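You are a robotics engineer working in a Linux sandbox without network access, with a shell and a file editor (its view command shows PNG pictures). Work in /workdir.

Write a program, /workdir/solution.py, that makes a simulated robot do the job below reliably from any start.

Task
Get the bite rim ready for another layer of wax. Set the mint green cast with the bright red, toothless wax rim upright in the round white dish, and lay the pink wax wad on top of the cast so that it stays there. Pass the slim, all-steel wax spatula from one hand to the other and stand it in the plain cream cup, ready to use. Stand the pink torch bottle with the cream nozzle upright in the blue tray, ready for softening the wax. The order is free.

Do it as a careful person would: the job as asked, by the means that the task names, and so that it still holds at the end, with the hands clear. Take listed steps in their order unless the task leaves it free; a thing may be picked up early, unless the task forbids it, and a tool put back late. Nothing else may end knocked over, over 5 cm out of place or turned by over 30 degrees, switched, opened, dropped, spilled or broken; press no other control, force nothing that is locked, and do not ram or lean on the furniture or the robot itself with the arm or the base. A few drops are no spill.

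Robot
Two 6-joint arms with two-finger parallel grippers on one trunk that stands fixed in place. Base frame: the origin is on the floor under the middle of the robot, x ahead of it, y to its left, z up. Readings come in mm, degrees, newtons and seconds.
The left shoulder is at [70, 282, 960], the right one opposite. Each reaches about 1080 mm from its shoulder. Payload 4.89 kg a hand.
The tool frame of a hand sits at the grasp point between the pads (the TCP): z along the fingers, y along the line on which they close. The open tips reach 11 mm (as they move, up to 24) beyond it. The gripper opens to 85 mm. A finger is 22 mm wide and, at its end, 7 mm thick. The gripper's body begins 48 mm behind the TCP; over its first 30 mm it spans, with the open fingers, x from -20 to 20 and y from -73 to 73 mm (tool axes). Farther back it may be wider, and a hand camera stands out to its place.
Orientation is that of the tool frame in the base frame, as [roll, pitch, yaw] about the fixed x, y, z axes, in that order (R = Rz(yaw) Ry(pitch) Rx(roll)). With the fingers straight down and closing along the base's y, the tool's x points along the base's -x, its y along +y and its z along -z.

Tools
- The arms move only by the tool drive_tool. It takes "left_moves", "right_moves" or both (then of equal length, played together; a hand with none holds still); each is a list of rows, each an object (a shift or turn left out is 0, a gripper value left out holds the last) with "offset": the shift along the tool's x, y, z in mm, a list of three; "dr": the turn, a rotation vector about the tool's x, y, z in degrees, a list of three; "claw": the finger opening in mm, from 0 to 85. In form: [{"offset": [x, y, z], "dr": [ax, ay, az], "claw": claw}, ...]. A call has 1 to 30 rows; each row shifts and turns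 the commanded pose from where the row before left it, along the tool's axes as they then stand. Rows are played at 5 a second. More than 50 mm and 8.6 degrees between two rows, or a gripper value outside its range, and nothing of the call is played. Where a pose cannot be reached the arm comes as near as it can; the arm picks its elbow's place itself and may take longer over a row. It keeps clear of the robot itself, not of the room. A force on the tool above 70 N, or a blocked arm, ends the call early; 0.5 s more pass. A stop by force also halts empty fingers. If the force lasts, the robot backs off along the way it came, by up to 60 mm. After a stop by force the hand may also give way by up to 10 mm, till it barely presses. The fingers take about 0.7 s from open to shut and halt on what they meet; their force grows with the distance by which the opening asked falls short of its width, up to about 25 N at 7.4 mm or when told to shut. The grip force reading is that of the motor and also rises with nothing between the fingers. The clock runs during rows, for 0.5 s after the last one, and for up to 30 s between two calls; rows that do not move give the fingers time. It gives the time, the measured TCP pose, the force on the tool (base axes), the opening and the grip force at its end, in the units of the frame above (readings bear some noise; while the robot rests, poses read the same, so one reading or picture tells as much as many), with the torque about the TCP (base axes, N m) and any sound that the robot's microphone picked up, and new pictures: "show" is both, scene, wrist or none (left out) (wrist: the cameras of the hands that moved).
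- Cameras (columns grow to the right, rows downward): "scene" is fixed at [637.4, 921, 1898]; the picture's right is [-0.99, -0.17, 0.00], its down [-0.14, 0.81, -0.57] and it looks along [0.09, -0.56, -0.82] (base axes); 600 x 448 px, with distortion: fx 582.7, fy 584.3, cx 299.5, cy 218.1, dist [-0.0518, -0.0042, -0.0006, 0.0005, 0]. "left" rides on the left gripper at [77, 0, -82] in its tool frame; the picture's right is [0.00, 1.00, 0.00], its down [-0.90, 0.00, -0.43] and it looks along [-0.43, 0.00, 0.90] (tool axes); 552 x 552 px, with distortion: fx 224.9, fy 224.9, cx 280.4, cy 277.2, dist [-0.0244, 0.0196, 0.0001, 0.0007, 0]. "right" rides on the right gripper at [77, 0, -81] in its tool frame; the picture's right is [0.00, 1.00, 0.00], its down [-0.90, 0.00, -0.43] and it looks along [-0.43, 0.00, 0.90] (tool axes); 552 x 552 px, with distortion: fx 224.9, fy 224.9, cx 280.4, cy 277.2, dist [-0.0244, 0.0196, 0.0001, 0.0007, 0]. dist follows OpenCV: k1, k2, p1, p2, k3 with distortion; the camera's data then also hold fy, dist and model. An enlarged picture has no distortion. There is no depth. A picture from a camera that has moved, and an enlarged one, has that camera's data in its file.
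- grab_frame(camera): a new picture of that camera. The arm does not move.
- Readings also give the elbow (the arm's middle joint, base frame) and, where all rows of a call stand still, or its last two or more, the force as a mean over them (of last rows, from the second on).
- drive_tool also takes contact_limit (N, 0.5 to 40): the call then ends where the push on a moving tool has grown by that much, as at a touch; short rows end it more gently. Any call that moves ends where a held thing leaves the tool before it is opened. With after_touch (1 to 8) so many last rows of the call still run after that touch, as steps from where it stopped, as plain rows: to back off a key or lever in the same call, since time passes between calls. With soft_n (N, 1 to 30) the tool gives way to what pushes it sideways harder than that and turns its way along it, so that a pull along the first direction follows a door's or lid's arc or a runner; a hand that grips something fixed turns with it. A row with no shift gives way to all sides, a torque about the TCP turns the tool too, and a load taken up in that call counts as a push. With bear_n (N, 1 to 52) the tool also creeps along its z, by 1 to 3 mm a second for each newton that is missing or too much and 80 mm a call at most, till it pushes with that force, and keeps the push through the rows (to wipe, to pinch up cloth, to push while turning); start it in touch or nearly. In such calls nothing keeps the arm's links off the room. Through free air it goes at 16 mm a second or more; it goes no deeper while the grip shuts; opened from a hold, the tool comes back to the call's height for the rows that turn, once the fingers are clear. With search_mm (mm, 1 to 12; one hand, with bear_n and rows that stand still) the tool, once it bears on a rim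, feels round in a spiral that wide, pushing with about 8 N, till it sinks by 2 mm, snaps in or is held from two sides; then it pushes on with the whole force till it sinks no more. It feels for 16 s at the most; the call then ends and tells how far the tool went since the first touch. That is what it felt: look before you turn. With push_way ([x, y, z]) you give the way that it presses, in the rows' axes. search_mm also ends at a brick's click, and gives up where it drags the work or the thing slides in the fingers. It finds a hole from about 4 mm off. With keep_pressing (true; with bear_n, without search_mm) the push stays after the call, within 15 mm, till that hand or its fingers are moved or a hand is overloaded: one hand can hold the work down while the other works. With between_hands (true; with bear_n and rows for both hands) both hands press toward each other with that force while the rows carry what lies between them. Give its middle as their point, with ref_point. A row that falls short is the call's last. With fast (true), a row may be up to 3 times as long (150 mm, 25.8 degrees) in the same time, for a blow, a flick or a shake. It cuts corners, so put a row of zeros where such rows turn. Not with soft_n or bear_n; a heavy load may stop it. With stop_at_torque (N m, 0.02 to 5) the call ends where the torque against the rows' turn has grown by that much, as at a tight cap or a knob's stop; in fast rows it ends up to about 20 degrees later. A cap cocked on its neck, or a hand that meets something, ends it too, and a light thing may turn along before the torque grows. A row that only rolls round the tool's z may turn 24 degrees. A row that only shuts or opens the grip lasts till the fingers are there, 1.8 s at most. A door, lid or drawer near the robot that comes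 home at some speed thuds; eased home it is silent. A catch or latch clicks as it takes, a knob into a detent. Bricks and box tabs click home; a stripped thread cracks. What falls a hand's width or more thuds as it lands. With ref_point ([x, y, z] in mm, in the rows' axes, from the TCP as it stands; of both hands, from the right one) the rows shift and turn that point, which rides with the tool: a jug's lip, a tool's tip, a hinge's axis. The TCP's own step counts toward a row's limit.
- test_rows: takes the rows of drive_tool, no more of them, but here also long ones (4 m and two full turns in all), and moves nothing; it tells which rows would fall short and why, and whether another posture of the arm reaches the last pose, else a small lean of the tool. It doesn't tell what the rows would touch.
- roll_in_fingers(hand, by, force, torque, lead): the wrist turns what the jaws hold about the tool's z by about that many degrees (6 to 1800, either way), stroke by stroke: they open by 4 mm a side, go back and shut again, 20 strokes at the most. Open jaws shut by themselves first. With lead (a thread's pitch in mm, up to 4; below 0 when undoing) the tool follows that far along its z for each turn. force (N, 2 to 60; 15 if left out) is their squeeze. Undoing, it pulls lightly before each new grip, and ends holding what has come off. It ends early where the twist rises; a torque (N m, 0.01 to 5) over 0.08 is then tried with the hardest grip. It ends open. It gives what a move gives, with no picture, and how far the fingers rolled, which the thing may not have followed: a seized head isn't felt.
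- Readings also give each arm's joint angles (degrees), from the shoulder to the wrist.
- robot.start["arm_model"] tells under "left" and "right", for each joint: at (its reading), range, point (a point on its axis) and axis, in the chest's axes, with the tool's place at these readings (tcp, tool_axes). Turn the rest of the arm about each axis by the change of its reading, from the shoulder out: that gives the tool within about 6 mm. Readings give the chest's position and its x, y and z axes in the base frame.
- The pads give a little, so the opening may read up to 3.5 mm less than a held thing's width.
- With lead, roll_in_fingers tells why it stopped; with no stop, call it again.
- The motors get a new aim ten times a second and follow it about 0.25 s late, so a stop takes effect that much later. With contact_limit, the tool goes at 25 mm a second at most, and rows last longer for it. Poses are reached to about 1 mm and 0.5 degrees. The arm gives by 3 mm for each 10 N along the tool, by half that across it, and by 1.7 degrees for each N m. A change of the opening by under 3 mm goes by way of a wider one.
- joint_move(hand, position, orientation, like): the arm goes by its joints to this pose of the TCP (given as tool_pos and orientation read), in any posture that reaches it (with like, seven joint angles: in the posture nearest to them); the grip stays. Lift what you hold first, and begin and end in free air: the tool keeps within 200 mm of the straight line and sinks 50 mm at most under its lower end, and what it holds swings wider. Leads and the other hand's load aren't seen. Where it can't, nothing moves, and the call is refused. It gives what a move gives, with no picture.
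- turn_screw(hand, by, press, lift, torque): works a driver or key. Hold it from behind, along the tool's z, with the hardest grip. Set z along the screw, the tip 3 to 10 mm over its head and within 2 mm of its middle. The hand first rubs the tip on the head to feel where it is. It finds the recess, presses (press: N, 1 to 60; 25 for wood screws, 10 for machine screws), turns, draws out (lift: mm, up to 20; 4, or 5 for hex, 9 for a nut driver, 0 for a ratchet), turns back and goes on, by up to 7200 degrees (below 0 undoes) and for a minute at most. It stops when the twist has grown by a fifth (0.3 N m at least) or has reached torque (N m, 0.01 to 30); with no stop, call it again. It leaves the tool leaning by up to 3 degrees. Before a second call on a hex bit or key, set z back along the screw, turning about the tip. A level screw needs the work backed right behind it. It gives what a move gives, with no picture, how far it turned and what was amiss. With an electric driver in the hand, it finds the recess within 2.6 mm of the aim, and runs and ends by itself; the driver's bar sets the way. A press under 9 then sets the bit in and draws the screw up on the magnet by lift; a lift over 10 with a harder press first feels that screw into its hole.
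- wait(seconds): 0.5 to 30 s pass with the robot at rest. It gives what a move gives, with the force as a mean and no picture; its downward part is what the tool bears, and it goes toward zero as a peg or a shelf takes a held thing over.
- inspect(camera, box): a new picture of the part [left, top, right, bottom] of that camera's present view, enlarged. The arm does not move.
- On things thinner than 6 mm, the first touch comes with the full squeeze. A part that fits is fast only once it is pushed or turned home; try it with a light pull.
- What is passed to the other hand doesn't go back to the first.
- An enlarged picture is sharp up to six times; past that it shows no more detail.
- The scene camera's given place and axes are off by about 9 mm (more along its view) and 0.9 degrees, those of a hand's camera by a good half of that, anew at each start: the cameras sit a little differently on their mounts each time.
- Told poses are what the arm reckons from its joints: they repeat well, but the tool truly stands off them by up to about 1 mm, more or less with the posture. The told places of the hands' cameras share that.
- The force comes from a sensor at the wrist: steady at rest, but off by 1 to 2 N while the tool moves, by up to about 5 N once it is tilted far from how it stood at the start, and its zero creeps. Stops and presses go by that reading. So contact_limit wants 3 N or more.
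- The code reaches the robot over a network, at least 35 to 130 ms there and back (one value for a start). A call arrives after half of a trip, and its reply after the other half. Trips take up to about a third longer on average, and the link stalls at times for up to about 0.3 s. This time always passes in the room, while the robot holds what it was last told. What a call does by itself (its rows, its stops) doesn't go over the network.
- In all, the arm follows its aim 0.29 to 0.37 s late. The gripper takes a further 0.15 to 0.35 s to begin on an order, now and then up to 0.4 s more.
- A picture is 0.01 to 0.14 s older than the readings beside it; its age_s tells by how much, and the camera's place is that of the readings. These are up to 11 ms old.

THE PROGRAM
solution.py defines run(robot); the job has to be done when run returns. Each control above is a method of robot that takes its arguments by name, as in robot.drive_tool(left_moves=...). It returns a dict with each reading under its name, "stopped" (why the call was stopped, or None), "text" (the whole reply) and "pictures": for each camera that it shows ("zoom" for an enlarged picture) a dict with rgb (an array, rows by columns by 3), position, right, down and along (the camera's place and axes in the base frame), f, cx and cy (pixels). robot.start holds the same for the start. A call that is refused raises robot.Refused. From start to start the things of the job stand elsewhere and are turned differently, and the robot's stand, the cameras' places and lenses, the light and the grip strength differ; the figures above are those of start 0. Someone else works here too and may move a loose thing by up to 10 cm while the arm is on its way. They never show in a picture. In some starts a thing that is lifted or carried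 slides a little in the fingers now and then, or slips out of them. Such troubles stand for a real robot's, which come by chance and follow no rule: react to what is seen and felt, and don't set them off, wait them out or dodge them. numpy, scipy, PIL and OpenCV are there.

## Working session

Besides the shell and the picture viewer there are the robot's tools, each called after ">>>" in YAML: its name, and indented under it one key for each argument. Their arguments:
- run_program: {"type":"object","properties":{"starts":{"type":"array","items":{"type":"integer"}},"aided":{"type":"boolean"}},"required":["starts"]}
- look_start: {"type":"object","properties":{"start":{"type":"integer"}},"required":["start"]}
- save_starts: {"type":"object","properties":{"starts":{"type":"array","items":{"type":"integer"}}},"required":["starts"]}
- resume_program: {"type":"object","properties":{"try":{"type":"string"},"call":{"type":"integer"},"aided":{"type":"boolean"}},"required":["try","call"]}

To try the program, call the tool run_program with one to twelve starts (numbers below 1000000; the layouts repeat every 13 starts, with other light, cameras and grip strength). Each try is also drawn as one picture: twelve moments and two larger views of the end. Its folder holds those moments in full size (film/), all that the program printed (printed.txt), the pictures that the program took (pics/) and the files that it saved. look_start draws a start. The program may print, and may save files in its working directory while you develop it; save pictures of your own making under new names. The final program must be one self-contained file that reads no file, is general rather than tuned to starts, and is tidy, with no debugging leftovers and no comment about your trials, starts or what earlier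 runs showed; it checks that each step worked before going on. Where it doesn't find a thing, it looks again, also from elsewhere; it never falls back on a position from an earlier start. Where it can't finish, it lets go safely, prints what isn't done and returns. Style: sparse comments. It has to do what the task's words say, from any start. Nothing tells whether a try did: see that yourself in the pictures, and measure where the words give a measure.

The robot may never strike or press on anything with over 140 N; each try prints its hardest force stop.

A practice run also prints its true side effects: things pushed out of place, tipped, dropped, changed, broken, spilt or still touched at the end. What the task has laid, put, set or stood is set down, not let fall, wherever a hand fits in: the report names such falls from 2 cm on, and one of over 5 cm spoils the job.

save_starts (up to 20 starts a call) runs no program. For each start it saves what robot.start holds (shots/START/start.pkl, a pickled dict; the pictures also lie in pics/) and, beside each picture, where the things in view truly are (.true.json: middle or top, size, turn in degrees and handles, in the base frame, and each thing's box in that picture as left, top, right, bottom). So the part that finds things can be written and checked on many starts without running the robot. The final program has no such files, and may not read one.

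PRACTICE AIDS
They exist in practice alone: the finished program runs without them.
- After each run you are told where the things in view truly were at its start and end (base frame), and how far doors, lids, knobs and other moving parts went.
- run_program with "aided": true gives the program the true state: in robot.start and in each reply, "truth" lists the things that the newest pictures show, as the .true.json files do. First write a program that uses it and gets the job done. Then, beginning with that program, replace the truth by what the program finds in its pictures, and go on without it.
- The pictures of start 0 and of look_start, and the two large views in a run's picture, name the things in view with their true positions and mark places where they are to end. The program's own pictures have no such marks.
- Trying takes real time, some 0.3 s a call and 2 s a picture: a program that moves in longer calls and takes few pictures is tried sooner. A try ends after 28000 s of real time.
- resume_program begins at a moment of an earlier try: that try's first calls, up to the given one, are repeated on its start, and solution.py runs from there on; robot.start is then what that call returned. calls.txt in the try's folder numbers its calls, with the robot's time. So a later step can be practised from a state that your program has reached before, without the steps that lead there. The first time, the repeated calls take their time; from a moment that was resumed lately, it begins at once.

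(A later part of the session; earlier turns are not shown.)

>>> run_program:
  starts: [623403,14870,95126,152943,238514,361207,449862,530779,674331,756098,868425,941650]

```text
start 623403: the program ran to its end; ended at 223 s after 145 calls; force stops 0; side effects: none; picture: runs/024_start623403/film.png
truly, at the start (base frame, mm): mint cast with wax rim middle [842.0, 174.0, 766.0], turned -19.0 degrees; white plastic dish middle [678.0, 60.0, 758.0], turned -166.0 degrees; steel wax spatula middle [875.0, -119.0, 754.0], turned -85.0 degrees; instrument cup middle [833.0, 371.0, 798.0], turned 156.0 degrees; alcohol torch bottle middle [720.0, -180.0, 807.0], turned -90.0 degrees; finished tray top [628.0, 303.0, 754.0], turned 68.0 degrees; pink wax wad middle [616.0, -71.0, 760.0], turned 60.0 degrees; blue job tray middle [628.0, 303.0, 765.0], turned 68.0 degrees; torch head middle [720.0, -181.0, 828.0], turned -90.0 degrees; yellow note middle [992.0, 268.0, 1027.0], turned -90.0 degrees; beige note middle [993.0, 153.0, 1012.0], turned -90.0 degrees
truly, at the end (base frame, mm): mint cast with wax rim middle [678.0, 61.0, 769.0], turned -20.0 degrees; white plastic dish middle [678.0, 60.0, 758.0], turned -166.0 degrees; steel wax spatula middle [811.0, 371.0, 832.0], turned 3.0 degrees; instrument cup middle [833.0, 371.0, 798.0], turned 156.0 degrees; alcohol torch bottle middle [629.0, 304.0, 811.0], turned -90.0 degrees; finished tray top [628.0, 303.0, 754.0], turned 68.0 degrees; pink wax wad middle [679.0, 66.0, 779.0], turned -16.0 degrees; torch head middle [629.0, 303.0, 832.0], turned -90.0 degrees; blue job tray middle [628.0, 303.0, 765.0], turned 68.0 degrees
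truly, parts that move: tooth case lid turns from 0 (shut) to 150 (open) degrees: -0 at the start, -0 to -0 on the way, -0 at the end; tooth case lid turns from 0 (shut) to 150 (open) degrees: -0 at the start, -0 to -0 on the way, -0 at the end; tooth case lid turns from 0 (shut) to 150 (open) degrees: -0 at the start, -0 to -0 on the way, -0 at the end; tooth case lid turns from 0 (shut) to 150 (open) degrees: -0 at the start, -0 to -0 on the way, -0 at the end; tooth case lid turns from 0 (shut) to 150 (open) degrees: -0 at the start, -0 to -0 on the way, -0 at the end; tooth case lid turns from 0 (shut) to 150 (open) degrees: -0 at the start, -0 to -0 on the way, -0 at the end; tooth case lid turns from 0 (shut) to 150 (open) degrees: -0 at the start, -0 to -0 on the way, -0 at the end; tooth case lid turns from 0 (shut) to 150 (open) degrees: -0 at the start, -0 to -0 on the way, -0 at the end

start 14870: the program ran to its end; ended at 222 s after 145 calls; force stops 0; side effects: none; picture: runs/024_start14870/film.png
truly, at the start (base frame, mm): mint cast with wax rim middle [781.0, 163.0, 766.0], turned -110.0 degrees; white plastic dish middle [632.0, -6.0, 758.0], turned 120.0 degrees; steel wax spatula middle [777.0, -126.0, 754.0], turned 94.0 degrees; instrument cup middle [794.0, 308.0, 798.0], turned -116.0 degrees; alcohol torch bottle middle [620.0, -230.0, 807.0], turned -90.0 degrees; finished tray top [591.0, 214.0, 754.0], turned 114.0 degrees; pink wax wad middle [477.0, -81.0, 760.0], turned 159.0 degrees; torch head middle [620.0, -231.0, 828.0], turned -90.0 degrees; yellow note middle [892.0, 218.0, 1027.0], turned -90.0 degrees; white note middle [891.0, -187.0, 1012.0], turned -90.0 degrees; blue job tray middle [591.0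, 214.0, 765.0], turned 114.0 degrees; cream note middle [885.0, 22.0, 1012.0], turned -90.0 degrees; beige note middle [893.0, 103.0, 1012.0], turned -90.0 degrees; black phone middle [913.0, 370.0, 829.0], turned -46.0 degrees; wick holder middle [865.0, -69.0, 777.0], turned -90.0 degrees; red wax strip middle [852.0, -209.0, 753.0], turned -90.0 degrees
truly, at the end (base frame, mm): mint cast with wax rim middle [633.0, -6.0, 769.0], turned -111.0 degrees; white plastic dish middle [632.0, -6.0, 758.0], turned 120.0 degrees; steel wax spatula middle [773.0, 310.0, 832.0], turned 180.0 degrees; instrument cup middle [794.0, 308.0, 798.0], turned -116.0 degrees; alcohol torch bottle middle [592.0, 216.0, 811.0], turned -90.0 degrees; finished tray top [591.0, 214.0, 754.0], turned 114.0 degrees; pink wax wad middle [637.0, -7.0, 779.0], turned 73.0 degrees; torch head middle [592.0, 215.0, 832.0], turned -90.0 degrees; blue job tray middle [591.0, 214.0, 765.0], turned 114.0 degrees; yellow note middle [892.0, 218.0, 1027.0], turned -90.0 degrees; white note middle [891.0, -187.0, 1012.0], turned -90.0 degrees; black phone middle [913.0, 370.0, 829.0], turned -46.0 degrees
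truly, parts that move: tooth case lid turns from 0 (shut) to 150 (open) degrees: -0 at the start, -0 to -0 on the way, -0 at the end; tooth case lid turns from 0 (shut) to 150 (open) degrees: -0 at the start, -0 to -0 on the way, -0 at the end; tooth case lid turns from 0 (shut) to 150 (open) degrees: -0 at the start, -0 to -0 on the way, -0 at the end; tooth case lid turns from 0 (shut) to 150 (open) degrees: -0 at the start, -0 to -0 on the way, -0 at the end; tooth case lid turns from 0 (shut) to 150 (open) degrees: -0 at the start, -0 to -0 on the way, -0 at the end; tooth case lid turns from 0 (shut) to 150 (open) degrees: -0 at the start, -0 to -0 on the way, -0 at the end; tooth case lid turns from 0 (shut) to 150 (open) degrees: -0 at the start, -0 to -0 on the way, -0 at the end; tooth case lid turns from 0 (shut) to 150 (open) degrees: -0 at the start, -0 to -0 on the way, -0 at the end

start 95126: the program ran to its end; ended at 219 s after 143 calls; force stops 0; side effects: none; picture: runs/024_start95126/film.png
truly, at the start (base frame, mm): mint cast with wax rim middle [891.0, 216.0, 766.0], turned -107.0 degrees; white plastic dish middle [721.0, 145.0, 758.0], turned -74.0 degrees; steel wax spatula middle [882.0, -26.0, 754.0], turned 92.0 degrees; instrument cup middle [918.0, 431.0, 798.0], turned -112.0 degrees; alcohol torch bottle middle [770.0, -130.0, 807.0], turned -90.0 degrees; finished tray top [740.0, 419.0, 754.0], turned -57.0 degrees; pink wax wad middle [600.0, 104.0, 760.0], turned 21.0 degrees; blue job tray middle [740.0, 419.0, 765.0], turned -57.0 degrees; torch head middle [770.0, -131.0, 828.0], turned -90.0 degrees
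truly, at the end (base frame, mm): mint cast with wax rim middle [720.0, 144.0, 769.0], turned -111.0 degrees; white plastic dish middle [720.0, 145.0, 758.0], turned -74.0 degrees; steel wax spatula middle [896.0, 430.0, 832.0], turned -179.0 degrees; instrument cup middle [918.0, 431.0, 798.0], turned -112.0 degrees; alcohol torch bottle middle [739.0, 417.0, 811.0], turned -90.0 degrees; finished tray top [740.0, 419.0, 754.0], turned -57.0 degrees; pink wax wad middle [726.0, 141.0, 778.0], turned 72.0 degrees; torch head middle [739.0, 416.0, 832.0], turned -90.0 degrees; blue job tray middle [740.0, 419.0, 765.0], turned -57.0 degrees
truly, parts that move: tooth case lid turns from 0 (shut) to 150 (open) degrees: -0 at the start, -0 to -0 on the way, -0 at the end; tooth case lid turns from 0 (shut) to 150 (open) degrees: -0 at the start, -0 to -0 on the way, -0 at the end; tooth case lid turns from 0 (shut) to 150 (open) degrees: -0 at the start, -0 to -0 on the way, -0 at the end; tooth case lid turns from 0 (shut) to 150 (open) degrees: -0 at the start, -0 to -0 on the way, -0 at the end; tooth case lid turns from 0 (shut) to 150 (open) degrees: -0 at the start, -0 to -0 on the way, -0 at the end; tooth case lid turns from 0 (shut) to 150 (open) degrees: -0 at the start, -0 to -0 on the way, -0 at the end; tooth case lid turns from 0 (shut) to 150 (open) degrees: -0 at the start, -0 to -0 on the way, -0 at the end; tooth case lid turns from 0 (shut) to 150 (open) degrees: -0 at the start, -0 to -0 on the way, -0 at the end

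start 152943: the program ran to its end; ended at 219 s after 145 calls; force stops 0; side effects: none; picture: runs/024_start152943/film.png
truly, at the start (base frame, mm): mint cast with wax rim middle [781.0, 163.0, 766.0], turned -110.0 degrees; white plastic dish middle [632.0, -6.0, 758.0], turned 120.0 degrees; steel wax spatula middle [777.0, -126.0, 754.0], turned 94.0 degrees; instrument cup middle [794.0, 308.0, 798.0], turned -116.0 degrees; alcohol torch bottle middle [620.0, -230.0, 807.0], turned -90.0 degrees; finished tray top [591.0, 214.0, 754.0], turned 114.0 degrees; pink wax wad middle [477.0, -81.0, 760.0], turned 159.0 degrees; torch head middle [620.0, -231.0, 828.0], turned -90.0 degrees; white note middle [891.0, -187.0, 1012.0], turned -90.0 degrees; blue job tray middle [591.0, 214.0, 765.0], turned 114.0 degrees; yellow note middle [892.0, 218.0, 1027.0], turned -90.0 degrees; cream note middle [885.0, 22.0, 1012.0], turned -90.0 degrees; beige note middle [893.0, 103.0, 1012.0], turned -90.0 degrees
truly, at the end (base frame, mm): mint cast with wax rim middle [633.0, -5.0, 769.0], turned -109.0 degrees; white plastic dish middle [632.0, -6.0, 758.0], turned 120.0 degrees; steel wax spatula middle [772.0, 310.0, 833.0], turned -179.0 degrees; instrument cup middle [794.0, 308.0, 798.0], turned -116.0 degrees; alcohol torch bottle middle [592.0, 214.0, 811.0], turned -90.0 degrees; finished tray top [591.0, 214.0, 754.0], turned 114.0 degrees; pink wax wad middle [638.0, -7.0, 779.0], turned 66.0 degrees; torch head middle [592.0, 213.0, 832.0], turned -90.0 degrees; blue job tray middle [591.0, 214.0, 765.0], turned 114.0 degrees; yellow note middle [892.0, 218.0, 1027.0], turned -90.0 degrees; white note middle [891.0, -187.0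, 1012.0], turned -90.0 degrees; black phone middle [913.0, 370.0, 829.0], turned -46.0 degrees
truly, parts that move: tooth case lid turns from 0 (shut) to 150 (open) degrees: -0 at the start, -0 to -0 on the way, -0 at the end; tooth case lid turns from 0 (shut) to 150 (open) degrees: -0 at the start, -0 to -0 on the way, -0 at the end; tooth case lid turns from 0 (shut) to 150 (open) degrees: -0 at the start, -0 to -0 on the way, -0 at the end; tooth case lid turns from 0 (shut) to 150 (open) degrees: -0 at the start, -0 to -0 on the way, -0 at the end; tooth case lid turns from 0 (shut) to 150 (open) degrees: -0 at the start, -0 to -0 on the way, -0 at the end; tooth case lid turns from 0 (shut) to 150 (open) degrees: -0 at the start, -0 to -0 on the way, -0 at the end; tooth case lid turns from 0 (shut) to 150 (open) degrees: -0 at the start, -0 to -0 on the way, -0 at the end; tooth case lid turns from 0 (shut) to 150 (open) degrees: -0 at the start, -0 to -0 on the way, -0 at the end

start 238514: the program ran to its end; ended at 217 s after 145 calls; force stops 0; side effects: none; picture: runs/024_start238514/film.png
truly, at the start (base frame, mm): mint cast with wax rim middle [827.0, 171.0, 766.0], turned 20.0 degrees; white plastic dish middle [518.0, 51.0, 758.0], turned -7.0 degrees; steel wax spatula middle [800.0, -53.0, 754.0], turned -79.0 degrees; instrument cup middle [795.0, 423.0, 798.0], turned -172.0 degrees; alcohol torch bottle middle [670.0, -130.0, 807.0], turned -90.0 degrees; finished tray top [577.0, 403.0, 754.0], turned -51.0 degrees; pink wax wad middle [722.0, 34.0, 760.0], turned 113.0 degrees; torch head middle [670.0, -131.0, 828.0], turned -90.0 degrees; white note middle [941.0, -87.0, 1012.0], turned -90.0 degrees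; blue job tray middle [577.0, 403.0, 765.0], turned -51.0 degrees; yellow note middle [942.0, 318.0, 1027.0], turned -90.0 degrees; beige note middle [943.0, 203.0, 1012.0], turned -90.0 degrees; cream note middle [935.0, 122.0, 1012.0], turned -90.0 degrees
truly, at the end (base frame, mm): mint cast with wax rim middle [518.0, 47.0, 769.0], turned 21.0 degrees; white plastic dish middle [518.0, 50.0, 758.0], turned -7.0 degrees; steel wax spatula middle [774.0, 420.0, 832.0], turned 2.0 degrees; instrument cup middle [795.0, 423.0, 798.0], turned -172.0 degrees; alcohol torch bottle middle [576.0, 402.0, 811.0], turned -91.0 degrees; finished tray top [577.0, 403.0, 754.0], turned -51.0 degrees; pink wax wad middle [515.0, 52.0, 779.0], turned 22.0 degrees; torch head middle [576.0, 401.0, 832.0], turned -91.0 degrees; blue job tray middle [577.0, 403.0, 765.0], turned -51.0 degrees; yellow note middle [942.0, 318.0, 1027.0], turned -90.0 degrees
truly, parts that move: tooth case lid turns from 0 (shut) to 150 (open) degrees: -0 at the start, -0 to -0 on the way, -0 at the end; tooth case lid turns from 0 (shut) to 150 (open) degrees: -0 at the start, -0 to -0 on the way, -0 at the end; tooth case lid turns from 0 (shut) to 150 (open) degrees: -0 at the start, -0 to -0 on the way, -0 at the end; tooth case lid turns from 0 (shut) to 150 (open) degrees: -0 at the start, -0 to -0 on the way, -0 at the end; tooth case lid turns from 0 (shut) to 150 (open) degrees: -0 at the start, -0 to -0 on the way, -0 at the end; tooth case lid turns from 0 (shut) to 150 (open) degrees: -0 at the start, -0 to -0 on the way, -0 at the end

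start 361207: the program ran to its end; ended at 224 s after 151 calls; force stops 0; side effects: none; picture: runs/024_start361207/film.png
truly, at the start (base frame, mm): mint cast with wax rim middle [839.0, 86.0, 766.0], turned -23.0 degrees; white plastic dish middle [690.0, -2.0, 758.0], turned -46.0 degrees; steel wax spatula middle [869.0, -74.0, 754.0], turned -75.0 degrees; instrument cup middle [892.0, 296.0, 798.0], turned 14.0 degrees; alcohol torch bottle middle [720.0, -180.0, 807.0], turned -90.0 degrees; finished tray top [646.0, 330.0, 754.0], turned 77.0 degrees; pink wax wad middle [557.0, 37.0, 760.0], turned 132.0 degrees; torch head middle [720.0, -181.0, 828.0], turned -90.0 degrees; blue job tray middle [646.0, 330.0, 765.0], turned 77.0 degrees
truly, at the end (base frame, mm): mint cast with wax rim middle [688.0, -3.0, 769.0], turned -20.0 degrees; white plastic dish middle [690.0, -2.0, 758.0], turned -46.0 degrees; steel wax spatula middle [871.0, 294.0, 832.0], turned 1.0 degrees; instrument cup middle [892.0, 296.0, 798.0], turned 14.0 degrees; alcohol torch bottle middle [646.0, 329.0, 811.0], turned -90.0 degrees; finished tray top [646.0, 330.0, 754.0], turned 77.0 degrees; pink wax wad middle [691.0, 3.0, 778.0], turned 158.0 degrees; torch head middle [646.0, 328.0, 832.0], turned -90.0 degrees; blue job tray middle [646.0, 330.0, 765.0], turned 77.0 degrees
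truly, parts that move: tooth case lid turns from 0 (shut) to 150 (open) degrees: -0 at the start, -0 to -0 on the way, -0 at the end; tooth case lid turns from 0 (shut) to 150 (open) degrees: -0 at the start, -0 to -0 on the way, -0 at the end; tooth case lid turns from 0 (shut) to 150 (open) degrees: -0 at the start, -0 to -0 on the way, -0 at the end; tooth case lid turns from 0 (shut) to 150 (open) degrees: -0 at the start, -0 to -0 on the way, -0 at the end; tooth case lid turns from 0 (shut) to 150 (open) degrees: -0 at the start, -0 to -0 on the way, -0 at the end; tooth case lid turns from 0 (shut) to 150 (open) degrees: -0 at the start, -0 to -0 on the way, -0 at the end

start 449862: the program ran to its end; ended at 231 s after 145 calls; force stops 0; side effects: none; picture: runs/024_start449862/film.png
truly, at the start (base frame, mm): mint cast with wax rim middle [943.0, 52.0, 766.0], turned 165.0 degrees; white plastic dish middle [695.0, -12.0, 758.0], turned 57.0 degrees; steel wax spatula middle [959.0, -153.0, 754.0], turned 65.0 degrees; instrument cup middle [967.0, 349.0, 798.0], turned 165.0 degrees; alcohol torch bottle middle [820.0, -230.0, 807.0], turned -90.0 degrees; finished tray top [769.0, 334.0, 754.0], turned 132.0 degrees; pink wax wad middle [816.0, -127.0, 760.0], turned -59.0 degrees; torch head middle [820.0, -231.0, 828.0], turned -90.0 degrees; blue job tray middle [769.0, 334.0, 765.0], turned 132.0 degrees
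truly, at the end (base frame, mm): mint cast with wax rim middle [698.0, -11.0, 769.0], turned 160.0 degrees; white plastic dish middle [696.0, -12.0, 758.0], turned 57.0 degrees; steel wax spatula middle [946.0, 347.0, 832.0], turned -177.0 degrees; instrument cup middle [967.0, 349.0, 798.0], turned 165.0 degrees; alcohol torch bottle middle [770.0, 335.0, 811.0], turned -85.0 degrees; finished tray top [769.0, 334.0, 754.0], turned 132.0 degrees; pink wax wad middle [695.0, -17.0, 778.0], turned -17.0 degrees; torch head middle [770.0, 334.0, 832.0], turned -85.0 degrees; blue job tray middle [769.0, 334.0, 765.0], turned 132.0 degrees
truly, parts that move: tooth case lid turns from 0 (shut) to 150 (open) degrees: -0 at the start, -0 to -0 on the way, -0 at the end; tooth case lid turns from 0 (shut) to 150 (open) degrees: -0 at the start, -0 to -0 on the way, -0 at the end; tooth case lid turns from 0 (shut) to 150 (open) degrees: -0 at the start, -0 to -0 on the way, -0 at the end; tooth case lid turns from 0 (shut) to 150 (open) degrees: -0 at the start, -0 to -0 on the way, -0 at the end; tooth case lid turns from 0 (shut) to 150 (open) degrees: -0 at the start, -0 to -0 on the way, -0 at the end; tooth case lid turns from 0 (shut) to 150 (open) degrees: -0 at the start, -0 to -0 on the way, -0 at the end; lighter button slides from 0 (shut) to 4 (open) mm: -0 at the start, -0 to -0 on the way, -0 at the end

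start 530779: the program ran to its end; ended at 236 s after 151 calls; force stops 0; side effects: none; picture: runs/024_start530779/film.png
truly, at the start (base frame, mm): mint cast with wax rim middle [839.0, 86.0, 766.0], turned -23.0 degrees; white plastic dish middle [690.0, -2.0, 758.0], turned -46.0 degrees; steel wax spatula middle [869.0, -74.0, 754.0], turned -75.0 degrees; instrument cup middle [892.0, 296.0, 798.0], turned 14.0 degrees; alcohol torch bottle middle [720.0, -180.0, 807.0], turned -90.0 degrees; finished tray top [646.0, 330.0, 754.0], turned 77.0 degrees; pink wax wad middle [557.0, 37.0, 760.0], turned 132.0 degrees; torch head middle [720.0, -181.0, 828.0], turned -90.0 degrees; blue job tray middle [646.0, 330.0, 765.0], turned 77.0 degrees
truly, at the end (base frame, mm): mint cast with wax rim middle [689.0, 0.0, 769.0], turned -20.0 degrees; white plastic dish middle [690.0, -3.0, 758.0], turned -46.0 degrees; steel wax spatula middle [871.0, 298.0, 832.0], turned -1.0 degrees; instrument cup middle [892.0, 296.0, 798.0], turned 14.0 degrees; alcohol torch bottle middle [648.0, 330.0, 811.0], turned -89.0 degrees; finished tray top [646.0, 330.0, 754.0], turned 77.0 degrees; pink wax wad middle [691.0, 5.0, 779.0], turned 161.0 degrees; torch head middle [648.0, 329.0, 832.0], turned -89.0 degrees; blue job tray middle [646.0, 330.0, 765.0], turned 77.0 degrees
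truly, parts that move: tooth case lid turns from 0 (shut) to 150 (open) degrees: -0 at the start, -0 to -0 on the way, -0 at the end; tooth case lid turns from 0 (shut) to 150 (open) degrees: -0 at the start, -0 to -0 on the way, -0 at the end; tooth case lid turns from 0 (shut) to 150 (open) degrees: -0 at the start, -0 to -0 on the way, -0 at the end; tooth case lid turns from 0 (shut) to 150 (open) degrees: -0 at the start, -0 to -0 on the way, -0 at the end; tooth case lid turns from 0 (shut) to 150 (open) degrees: -0 at the start, -0 to -0 on the way, -0 at the end; tooth case lid turns from 0 (shut) to 150 (open) degrees: -0 at the start, -0 to -0 on the way, -0 at the end; tooth case lid turns from 0 (shut) to 150 (open) degrees: -0 at the start, -0 to -0 on the way, -0 at the end

start 674331: the program ran to its end; ended at 218 s after 146 calls; force stops 0; side effects: none; picture: runs/024_start674331/film.png
truly, at the start (base frame, mm): mint cast with wax rim middle [950.0, 223.0, 766.0], turned 12.0 degrees; white plastic dish middle [671.0, 110.0, 758.0], turned 92.0 degrees; steel wax spatula middle [922.0, -79.0, 754.0], turned 106.0 degrees; instrument cup middle [907.0, 458.0, 798.0], turned 71.0 degrees; alcohol torch bottle middle [770.0, -130.0, 807.0], turned -90.0 degrees; finished tray top [731.0, 428.0, 754.0], turned -74.0 degrees; pink wax wad middle [766.0, 29.0, 760.0], turned -176.0 degrees; torch head middle [770.0, -131.0, 828.0], turned -90.0 degrees; blue job tray middle [731.0, 428.0, 765.0], turned -74.0 degrees
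truly, at the end (base frame, mm): mint cast with wax rim middle [671.0, 108.0, 769.0], turned 9.0 degrees; white plastic dish middle [671.0, 110.0, 758.0], turned 92.0 degrees; steel wax spatula middle [886.0, 457.0, 832.0], turned 178.0 degrees; instrument cup middle [907.0, 458.0, 798.0], turned 71.0 degrees; alcohol torch bottle middle [730.0, 427.0, 811.0], turned -91.0 degrees; finished tray top [731.0, 428.0, 754.0], turned -74.0 degrees; pink wax wad middle [671.0, 113.0, 779.0], turned -169.0 degrees; torch head middle [730.0, 426.0, 832.0], turned -91.0 degrees; blue job tray middle [731.0, 428.0, 765.0], turned -74.0 degrees
truly, parts that move: tooth case lid turns from 0 (shut) to 150 (open) degrees: -0 at the start, -0 to -0 on the way, -0 at the end; tooth case lid turns from 0 (shut) to 150 (open) degrees: -0 at the start, -0 to -0 on the way, -0 at the end; tooth case lid turns from 0 (shut) to 150 (open) degrees: -0 at the start, -0 to -0 on the way, -0 at the end; tooth case lid turns from 0 (shut) to 150 (open) degrees: -0 at the start, -0 to -0 on the way, -0 at the end; tooth case lid turns from 0 (shut) to 150 (open) degrees: -0 at the start, -0 to -0 on the way, -0 at the end; tooth case lid turns from 0 (shut) to 150 (open) degrees: -0 at the start, -0 to -0 on the way, -0 at the end; tooth case lid turns from 0 (shut) to 150 (open) degrees: -0 at the start, -0 to -0 on the way, -0 at the end; tooth case lid turns from 0 (shut) to 150 (open) degrees: -0 at the start, -0 to -0 on the way, -0 at the end

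start 756098: the program ran to its end; ended at 216 s after 146 calls; force stops 0; side effects: none; picture: runs/024_start756098/film.png
truly, at the start (base frame, mm): mint cast with wax rim middle [891.0, 216.0, 766.0], turned -107.0 degrees; white plastic dish middle [721.0, 145.0, 758.0], turned -74.0 degrees; steel wax spatula middle [882.0, -26.0, 754.0], turned 92.0 degrees; instrument cup middle [918.0, 431.0, 798.0], turned -112.0 degrees; alcohol torch bottle middle [770.0, -130.0, 807.0], turned -90.0 degrees; finished tray top [740.0, 419.0, 754.0], turned -57.0 degrees; pink wax wad middle [600.0, 104.0, 760.0], turned 21.0 degrees; torch head middle [770.0, -131.0, 828.0], turned -90.0 degrees
truly, at the end (base frame, mm): mint cast with wax rim middle [721.0, 146.0, 769.0], turned -111.0 degrees; white plastic dish middle [721.0, 145.0, 758.0], turned -74.0 degrees; steel wax spatula middle [896.0, 433.0, 832.0], turned 180.0 degrees; instrument cup middle [918.0, 431.0, 798.0], turned -112.0 degrees; alcohol torch bottle middle [741.0, 419.0, 811.0], turned -89.0 degrees; finished tray top [740.0, 419.0, 754.0], turned -57.0 degrees; pink wax wad middle [726.0, 144.0, 779.0], turned 71.0 degrees; torch head middle [741.0, 418.0, 832.0], turned -89.0 degrees; blue job tray middle [740.0, 419.0, 765.0], turned -57.0 degrees
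truly, parts that move: tooth case lid turns from 0 (shut) to 150 (open) degrees: -0 at the start, -0 to -0 on the way, -0 at the end; tooth case lid turns from 0 (shut) to 150 (open) degrees: -0 at the start, -0 to -0 on the way, -0 at the end; tooth case lid turns from 0 (shut) to 150 (open) degrees: -0 at the start, -0 to -0 on the way, -0 at the end; tooth case lid turns from 0 (shut) to 150 (open) degrees: -0 at the start, -0 to -0 on the way, -0 at the end; tooth case lid turns from 0 (shut) to 150 (open) degrees: -0 at the start, -0 to -0 on the way, -0 at the end; tooth case lid turns from 0 (shut) to 150 (open) degrees: -0 at the start, -0 to -0 on the way, -0 at the end

start 868425: the program ran to its end; ended at 214 s after 144 calls; force stops 0; side effects: none; picture: runs/024_start868425/film.png
truly, at the start (base frame, mm): mint cast with wax rim middle [830.0, 53.0, 766.0], turned 116.0 degrees; white plastic dish middle [705.0, -82.0, 758.0], turned 177.0 degrees; steel wax spatula middle [794.0, -163.0, 754.0], turned -88.0 degrees; instrument cup middle [800.0, 246.0, 798.0], turned -117.0 degrees; alcohol torch bottle middle [670.0, -330.0, 807.0], turned -90.0 degrees; finished tray top [611.0, 81.0, 754.0], turned -33.0 degrees; pink wax wad middle [686.0, -241.0, 760.0], turned 86.0 degrees; torch head middle [670.0, -331.0, 828.0], turned -90.0 degrees; blue job tray middle [611.0, 81.0, 765.0], turned -33.0 degrees; cream note middle [935.0, -78.0, 1012.0], turned -90.0 degrees; red wax strip middle [902.0, -309.0, 753.0], turned -90.0 degrees; wick holder middle [915.0, -169.0, 777.0], turned -90.0 degrees
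truly, at the end (base frame, mm): mint cast with wax rim middle [704.0, -81.0, 769.0], turned 119.0 degrees; white plastic dish middle [705.0, -82.0, 758.0], turned 177.0 degrees; steel wax spatula middle [778.0, 244.0, 833.0], turned -178.0 degrees; instrument cup middle [800.0, 246.0, 798.0], turned -117.0 degrees; alcohol torch bottle middle [611.0, 82.0, 811.0], turned -90.0 degrees; finished tray top [611.0, 81.0, 754.0], turned -33.0 degrees; pink wax wad middle [699.0, -84.0, 778.0], turned 125.0 degrees; torch head middle [611.0, 81.0, 832.0], turned -90.0 degrees; white note middle [941.0, -287.0, 1012.0], turned -90.0 degrees
truly, parts that move: tooth case lid turns from 0 (shut) to 150 (open) degrees: -0 at the start, -0 to -0 on the way, -0 at the end; tooth case lid turns from 0 (shut) to 150 (open) degrees: -0 at the start, -0 to -0 on the way, -0 at the end; tooth case lid turns from 0 (shut) to 150 (open) degrees: -0 at the start, -0 to -0 on the way, -0 at the end; tooth case lid turns from 0 (shut) to 150 (open) degrees: -0 at the start, -0 to -0 on the way, -0 at the end; tooth case lid turns from 0 (shut) to 150 (open) degrees: -0 at the start, -0 to -0 on the way, -0 at the end; tooth case lid turns from 0 (shut) to 150 (open) degrees: -0 at the start, -0 to -0 on the way, -0 at the end; tooth case lid turns from 0 (shut) to 150 (open) degrees: -0 at the start, -0 to -0 on the way, -0 at the end; tooth case lid turns from 0 (shut) to 150 (open) degrees: -0 at the start, -0 to -0 on the way, -0 at the end

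start 941650: the program ran to its end; ended at 238 s after 162 calls; force stops 0; side effects: none; picture: runs/024_start941650/film.png
truly, at the start (base frame, mm): mint cast with wax rim middle [950.0, 223.0, 766.0], turned 13.0 degrees; white plastic dish middle [671.0, 110.0, 758.0], turned 92.0 degrees; steel wax spatula middle [922.0, -79.0, 754.0], turned 106.0 degrees; instrument cup middle [907.0, 458.0, 798.0], turned 71.0 degrees; alcohol torch bottle middle [770.0, -130.0, 807.0], turned -90.0 degrees; finished tray top [731.0, 428.0, 754.0], turned -74.0 degrees; pink wax wad middle [766.0, 29.0, 760.0], turned -176.0 degrees; torch head middle [770.0, -131.0, 828.0], turned -90.0 degrees
truly, at the end (base frame, mm): mint cast with wax rim middle [669.0, 109.0, 769.0], turned 11.0 degrees; white plastic dish middle [670.0, 109.0, 758.0], turned 92.0 degrees; steel wax spatula middle [885.0, 459.0, 833.0], turned 180.0 degrees; instrument cup middle [907.0, 458.0, 798.0], turned 71.0 degrees; alcohol torch bottle middle [731.0, 427.0, 811.0], turned -90.0 degrees; finished tray top [731.0, 428.0, 754.0], turned -74.0 degrees; pink wax wad middle [668.0, 116.0, 778.0], turned -160.0 degrees; torch head middle [731.0, 426.0, 832.0], turned -90.0 degrees; blue job tray middle [731.0, 428.0, 765.0], turned -74.0 degrees
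truly, parts that move: tooth case lid turns from 0 (shut) to 150 (open) degrees: -0 at the start, -0 to -0 on the way, -0 at the end; tooth case lid turns from 0 (shut) to 150 (open) degrees: -0 at the start, -0 to -0 on the way, -0 at the end; tooth case lid turns from 0 (shut) to 150 (open) degrees: -0 at the start, -0 to -0 on the way, -0 at the end; tooth case lid turns from 0 (shut) to 150 (open) degrees: -0 at the start, -0 to -0 on the way, -0 at the end; tooth case lid turns from 0 (shut) to 150 (open) degrees: -0 at the start, -0 to -0 on the way, -0 at the end; tooth case lid turns from 0 (shut) to 150 (open) degrees: -0 at the start, -0 to -0 on the way, -0 at the end; tooth case lid turns from 0 (shut) to 150 (open) degrees: -0 at the start, -0 to -0 on the way, -0 at the end
spatula: the left arm was stopped in row 3 (right hand): the held thing left the tool; the commanded pose is now the measured one
```

```bash
cd /workdir && wc -l solution.py && ls runs | tail -15 && ls runs/024_start941650 && cat runs/024_start941650/printed.txt
```

```text
1365 solution.py
023_start72
023_start74
023_start75
024_start14870
024_start152943
024_start238514
024_start361207
024_start449862
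024_start530779
024_start623403
024_start674331
024_start756098
024_start868425
024_start941650
024_start95126
calls.txt
film
film.png
pics
printed.txt
solution.py
spatula: the left arm was stopped in row 3 (right hand): the held thing left the tool; the commanded pose is now the measured one
```

View /workdir/runs/024_start941650/film.png

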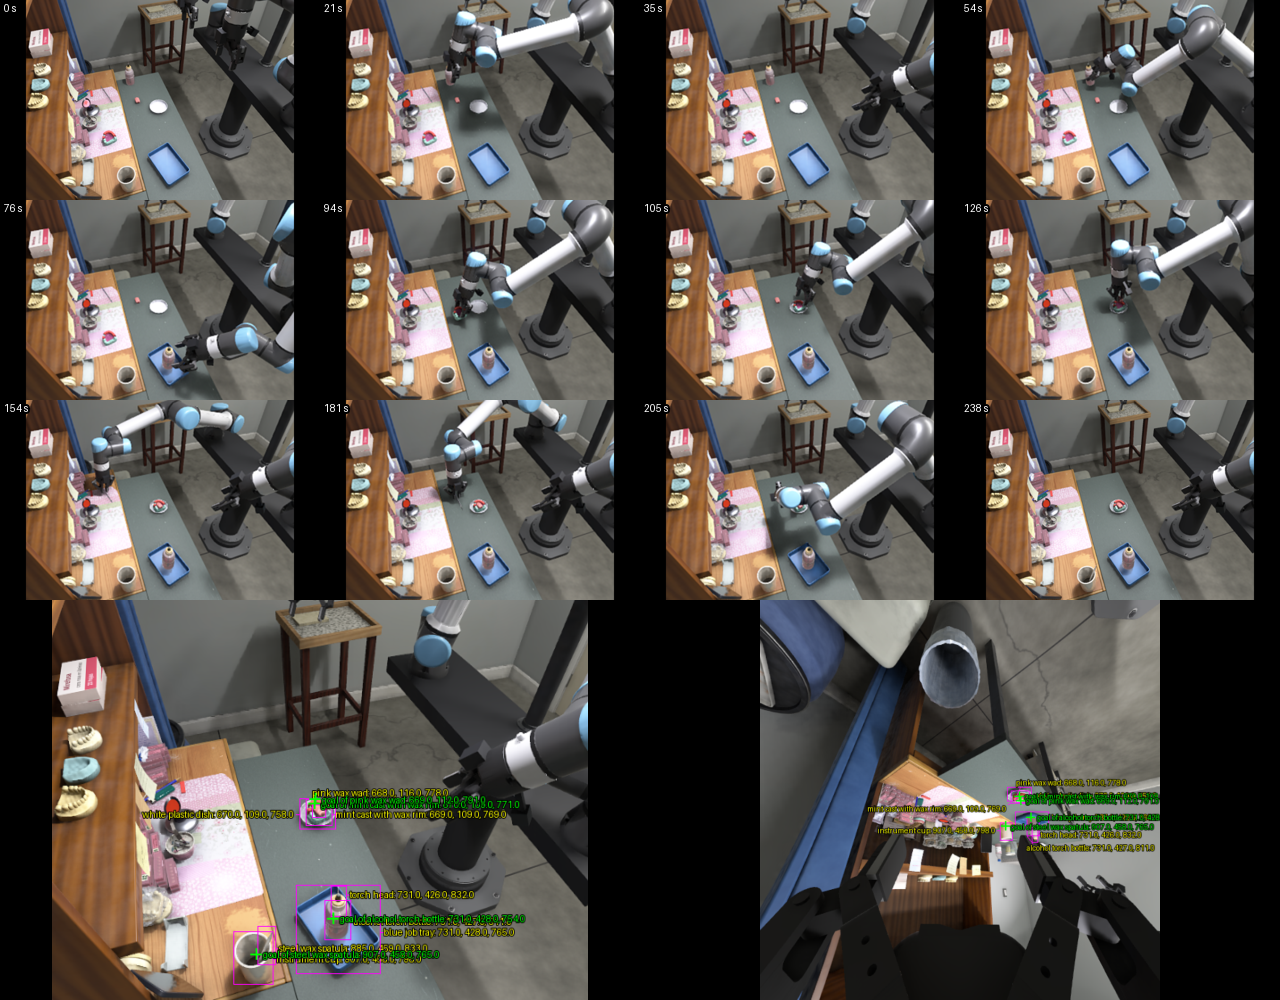

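```bash
cd /workdir && cut -c1-230 runs/024_start941650/calls.txt | tail -70; ls runs/024_start941650/film; cmp solution.py runs/024_start941650/solution.py && echo same
```

```text
93 126.0 s drive_tool
94 128.0 s drive_tool
95 129.5 s drive_tool
96 130.6 s drive_tool
97 132.1 s drive_tool
98 133.7 s drive_tool
99 135.7 s drive_tool
100 135.7 s inspect
101 136.0 s inspect
102 139.7 s drive_tool
103 144.2 s drive_tool
104 144.3 s inspect
105 146.7 s drive_tool
106 146.7 s inspect
107 148.1 s drive_tool
108 150.1 s drive_tool
109 151.6 s drive_tool
110 153.9 s drive_tool
111 155.0 s drive_tool
112 156.4 s drive_tool
113 157.9 s drive_tool
114 160.9 s drive_tool
115 162.0 s drive_tool
116 163.7 s drive_tool
117 165.2 s drive_tool
118 165.2 s inspect
119 165.4 s inspect
120 167.7 s drive_tool
121 170.6 s drive_tool
122 170.7 s inspect
123 173.1 s drive_tool
124 173.2 s inspect
125 174.9 s drive_tool
126 176.9 s drive_tool
127 178.6 s drive_tool
128 180.8 s drive_tool
129 181.7 s drive_tool
130 183.4 s drive_tool
131 184.9 s drive_tool
132 187.4 s drive_tool
133 191.9 s drive_tool
134 196.4 s drive_tool
135 198.2 s drive_tool
136 199.7 s drive_tool
137 201.4 s drive_tool
138 204.7 s drive_tool
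139 209.0 s drive_tool
140 210.5 s drive_tool
141 210.5 s inspect
142 211.7 s drive_tool
143 217.3 s drive_tool
144 219.8 s drive_tool
145 221.3 s drive_tool
146 223.0 s drive_tool
147 224.9 s drive_tool
148 225.0 s inspect
149 225.1 s inspect
150 227.0 s drive_tool
151 227.1 s inspect
152 227.2 s inspect
153 230.2 s drive_tool
154 230.2 s inspect
155 230.3 s inspect
156 232.0 s drive_tool
157 232.1 s inspect
158 232.3 s inspect
159 235.3 s drive_tool
160 235.3 s inspect
161 235.5 s inspect
162 238.2 s drive_tool
00_0s.png
01_21s.png
02_35s.png
03_54s.png
04_76s.png
05_94s.png
06_105s.png
07_126s.png
08_154s.png
09_181s.png
10_205s.png
11_238s.png
same
```

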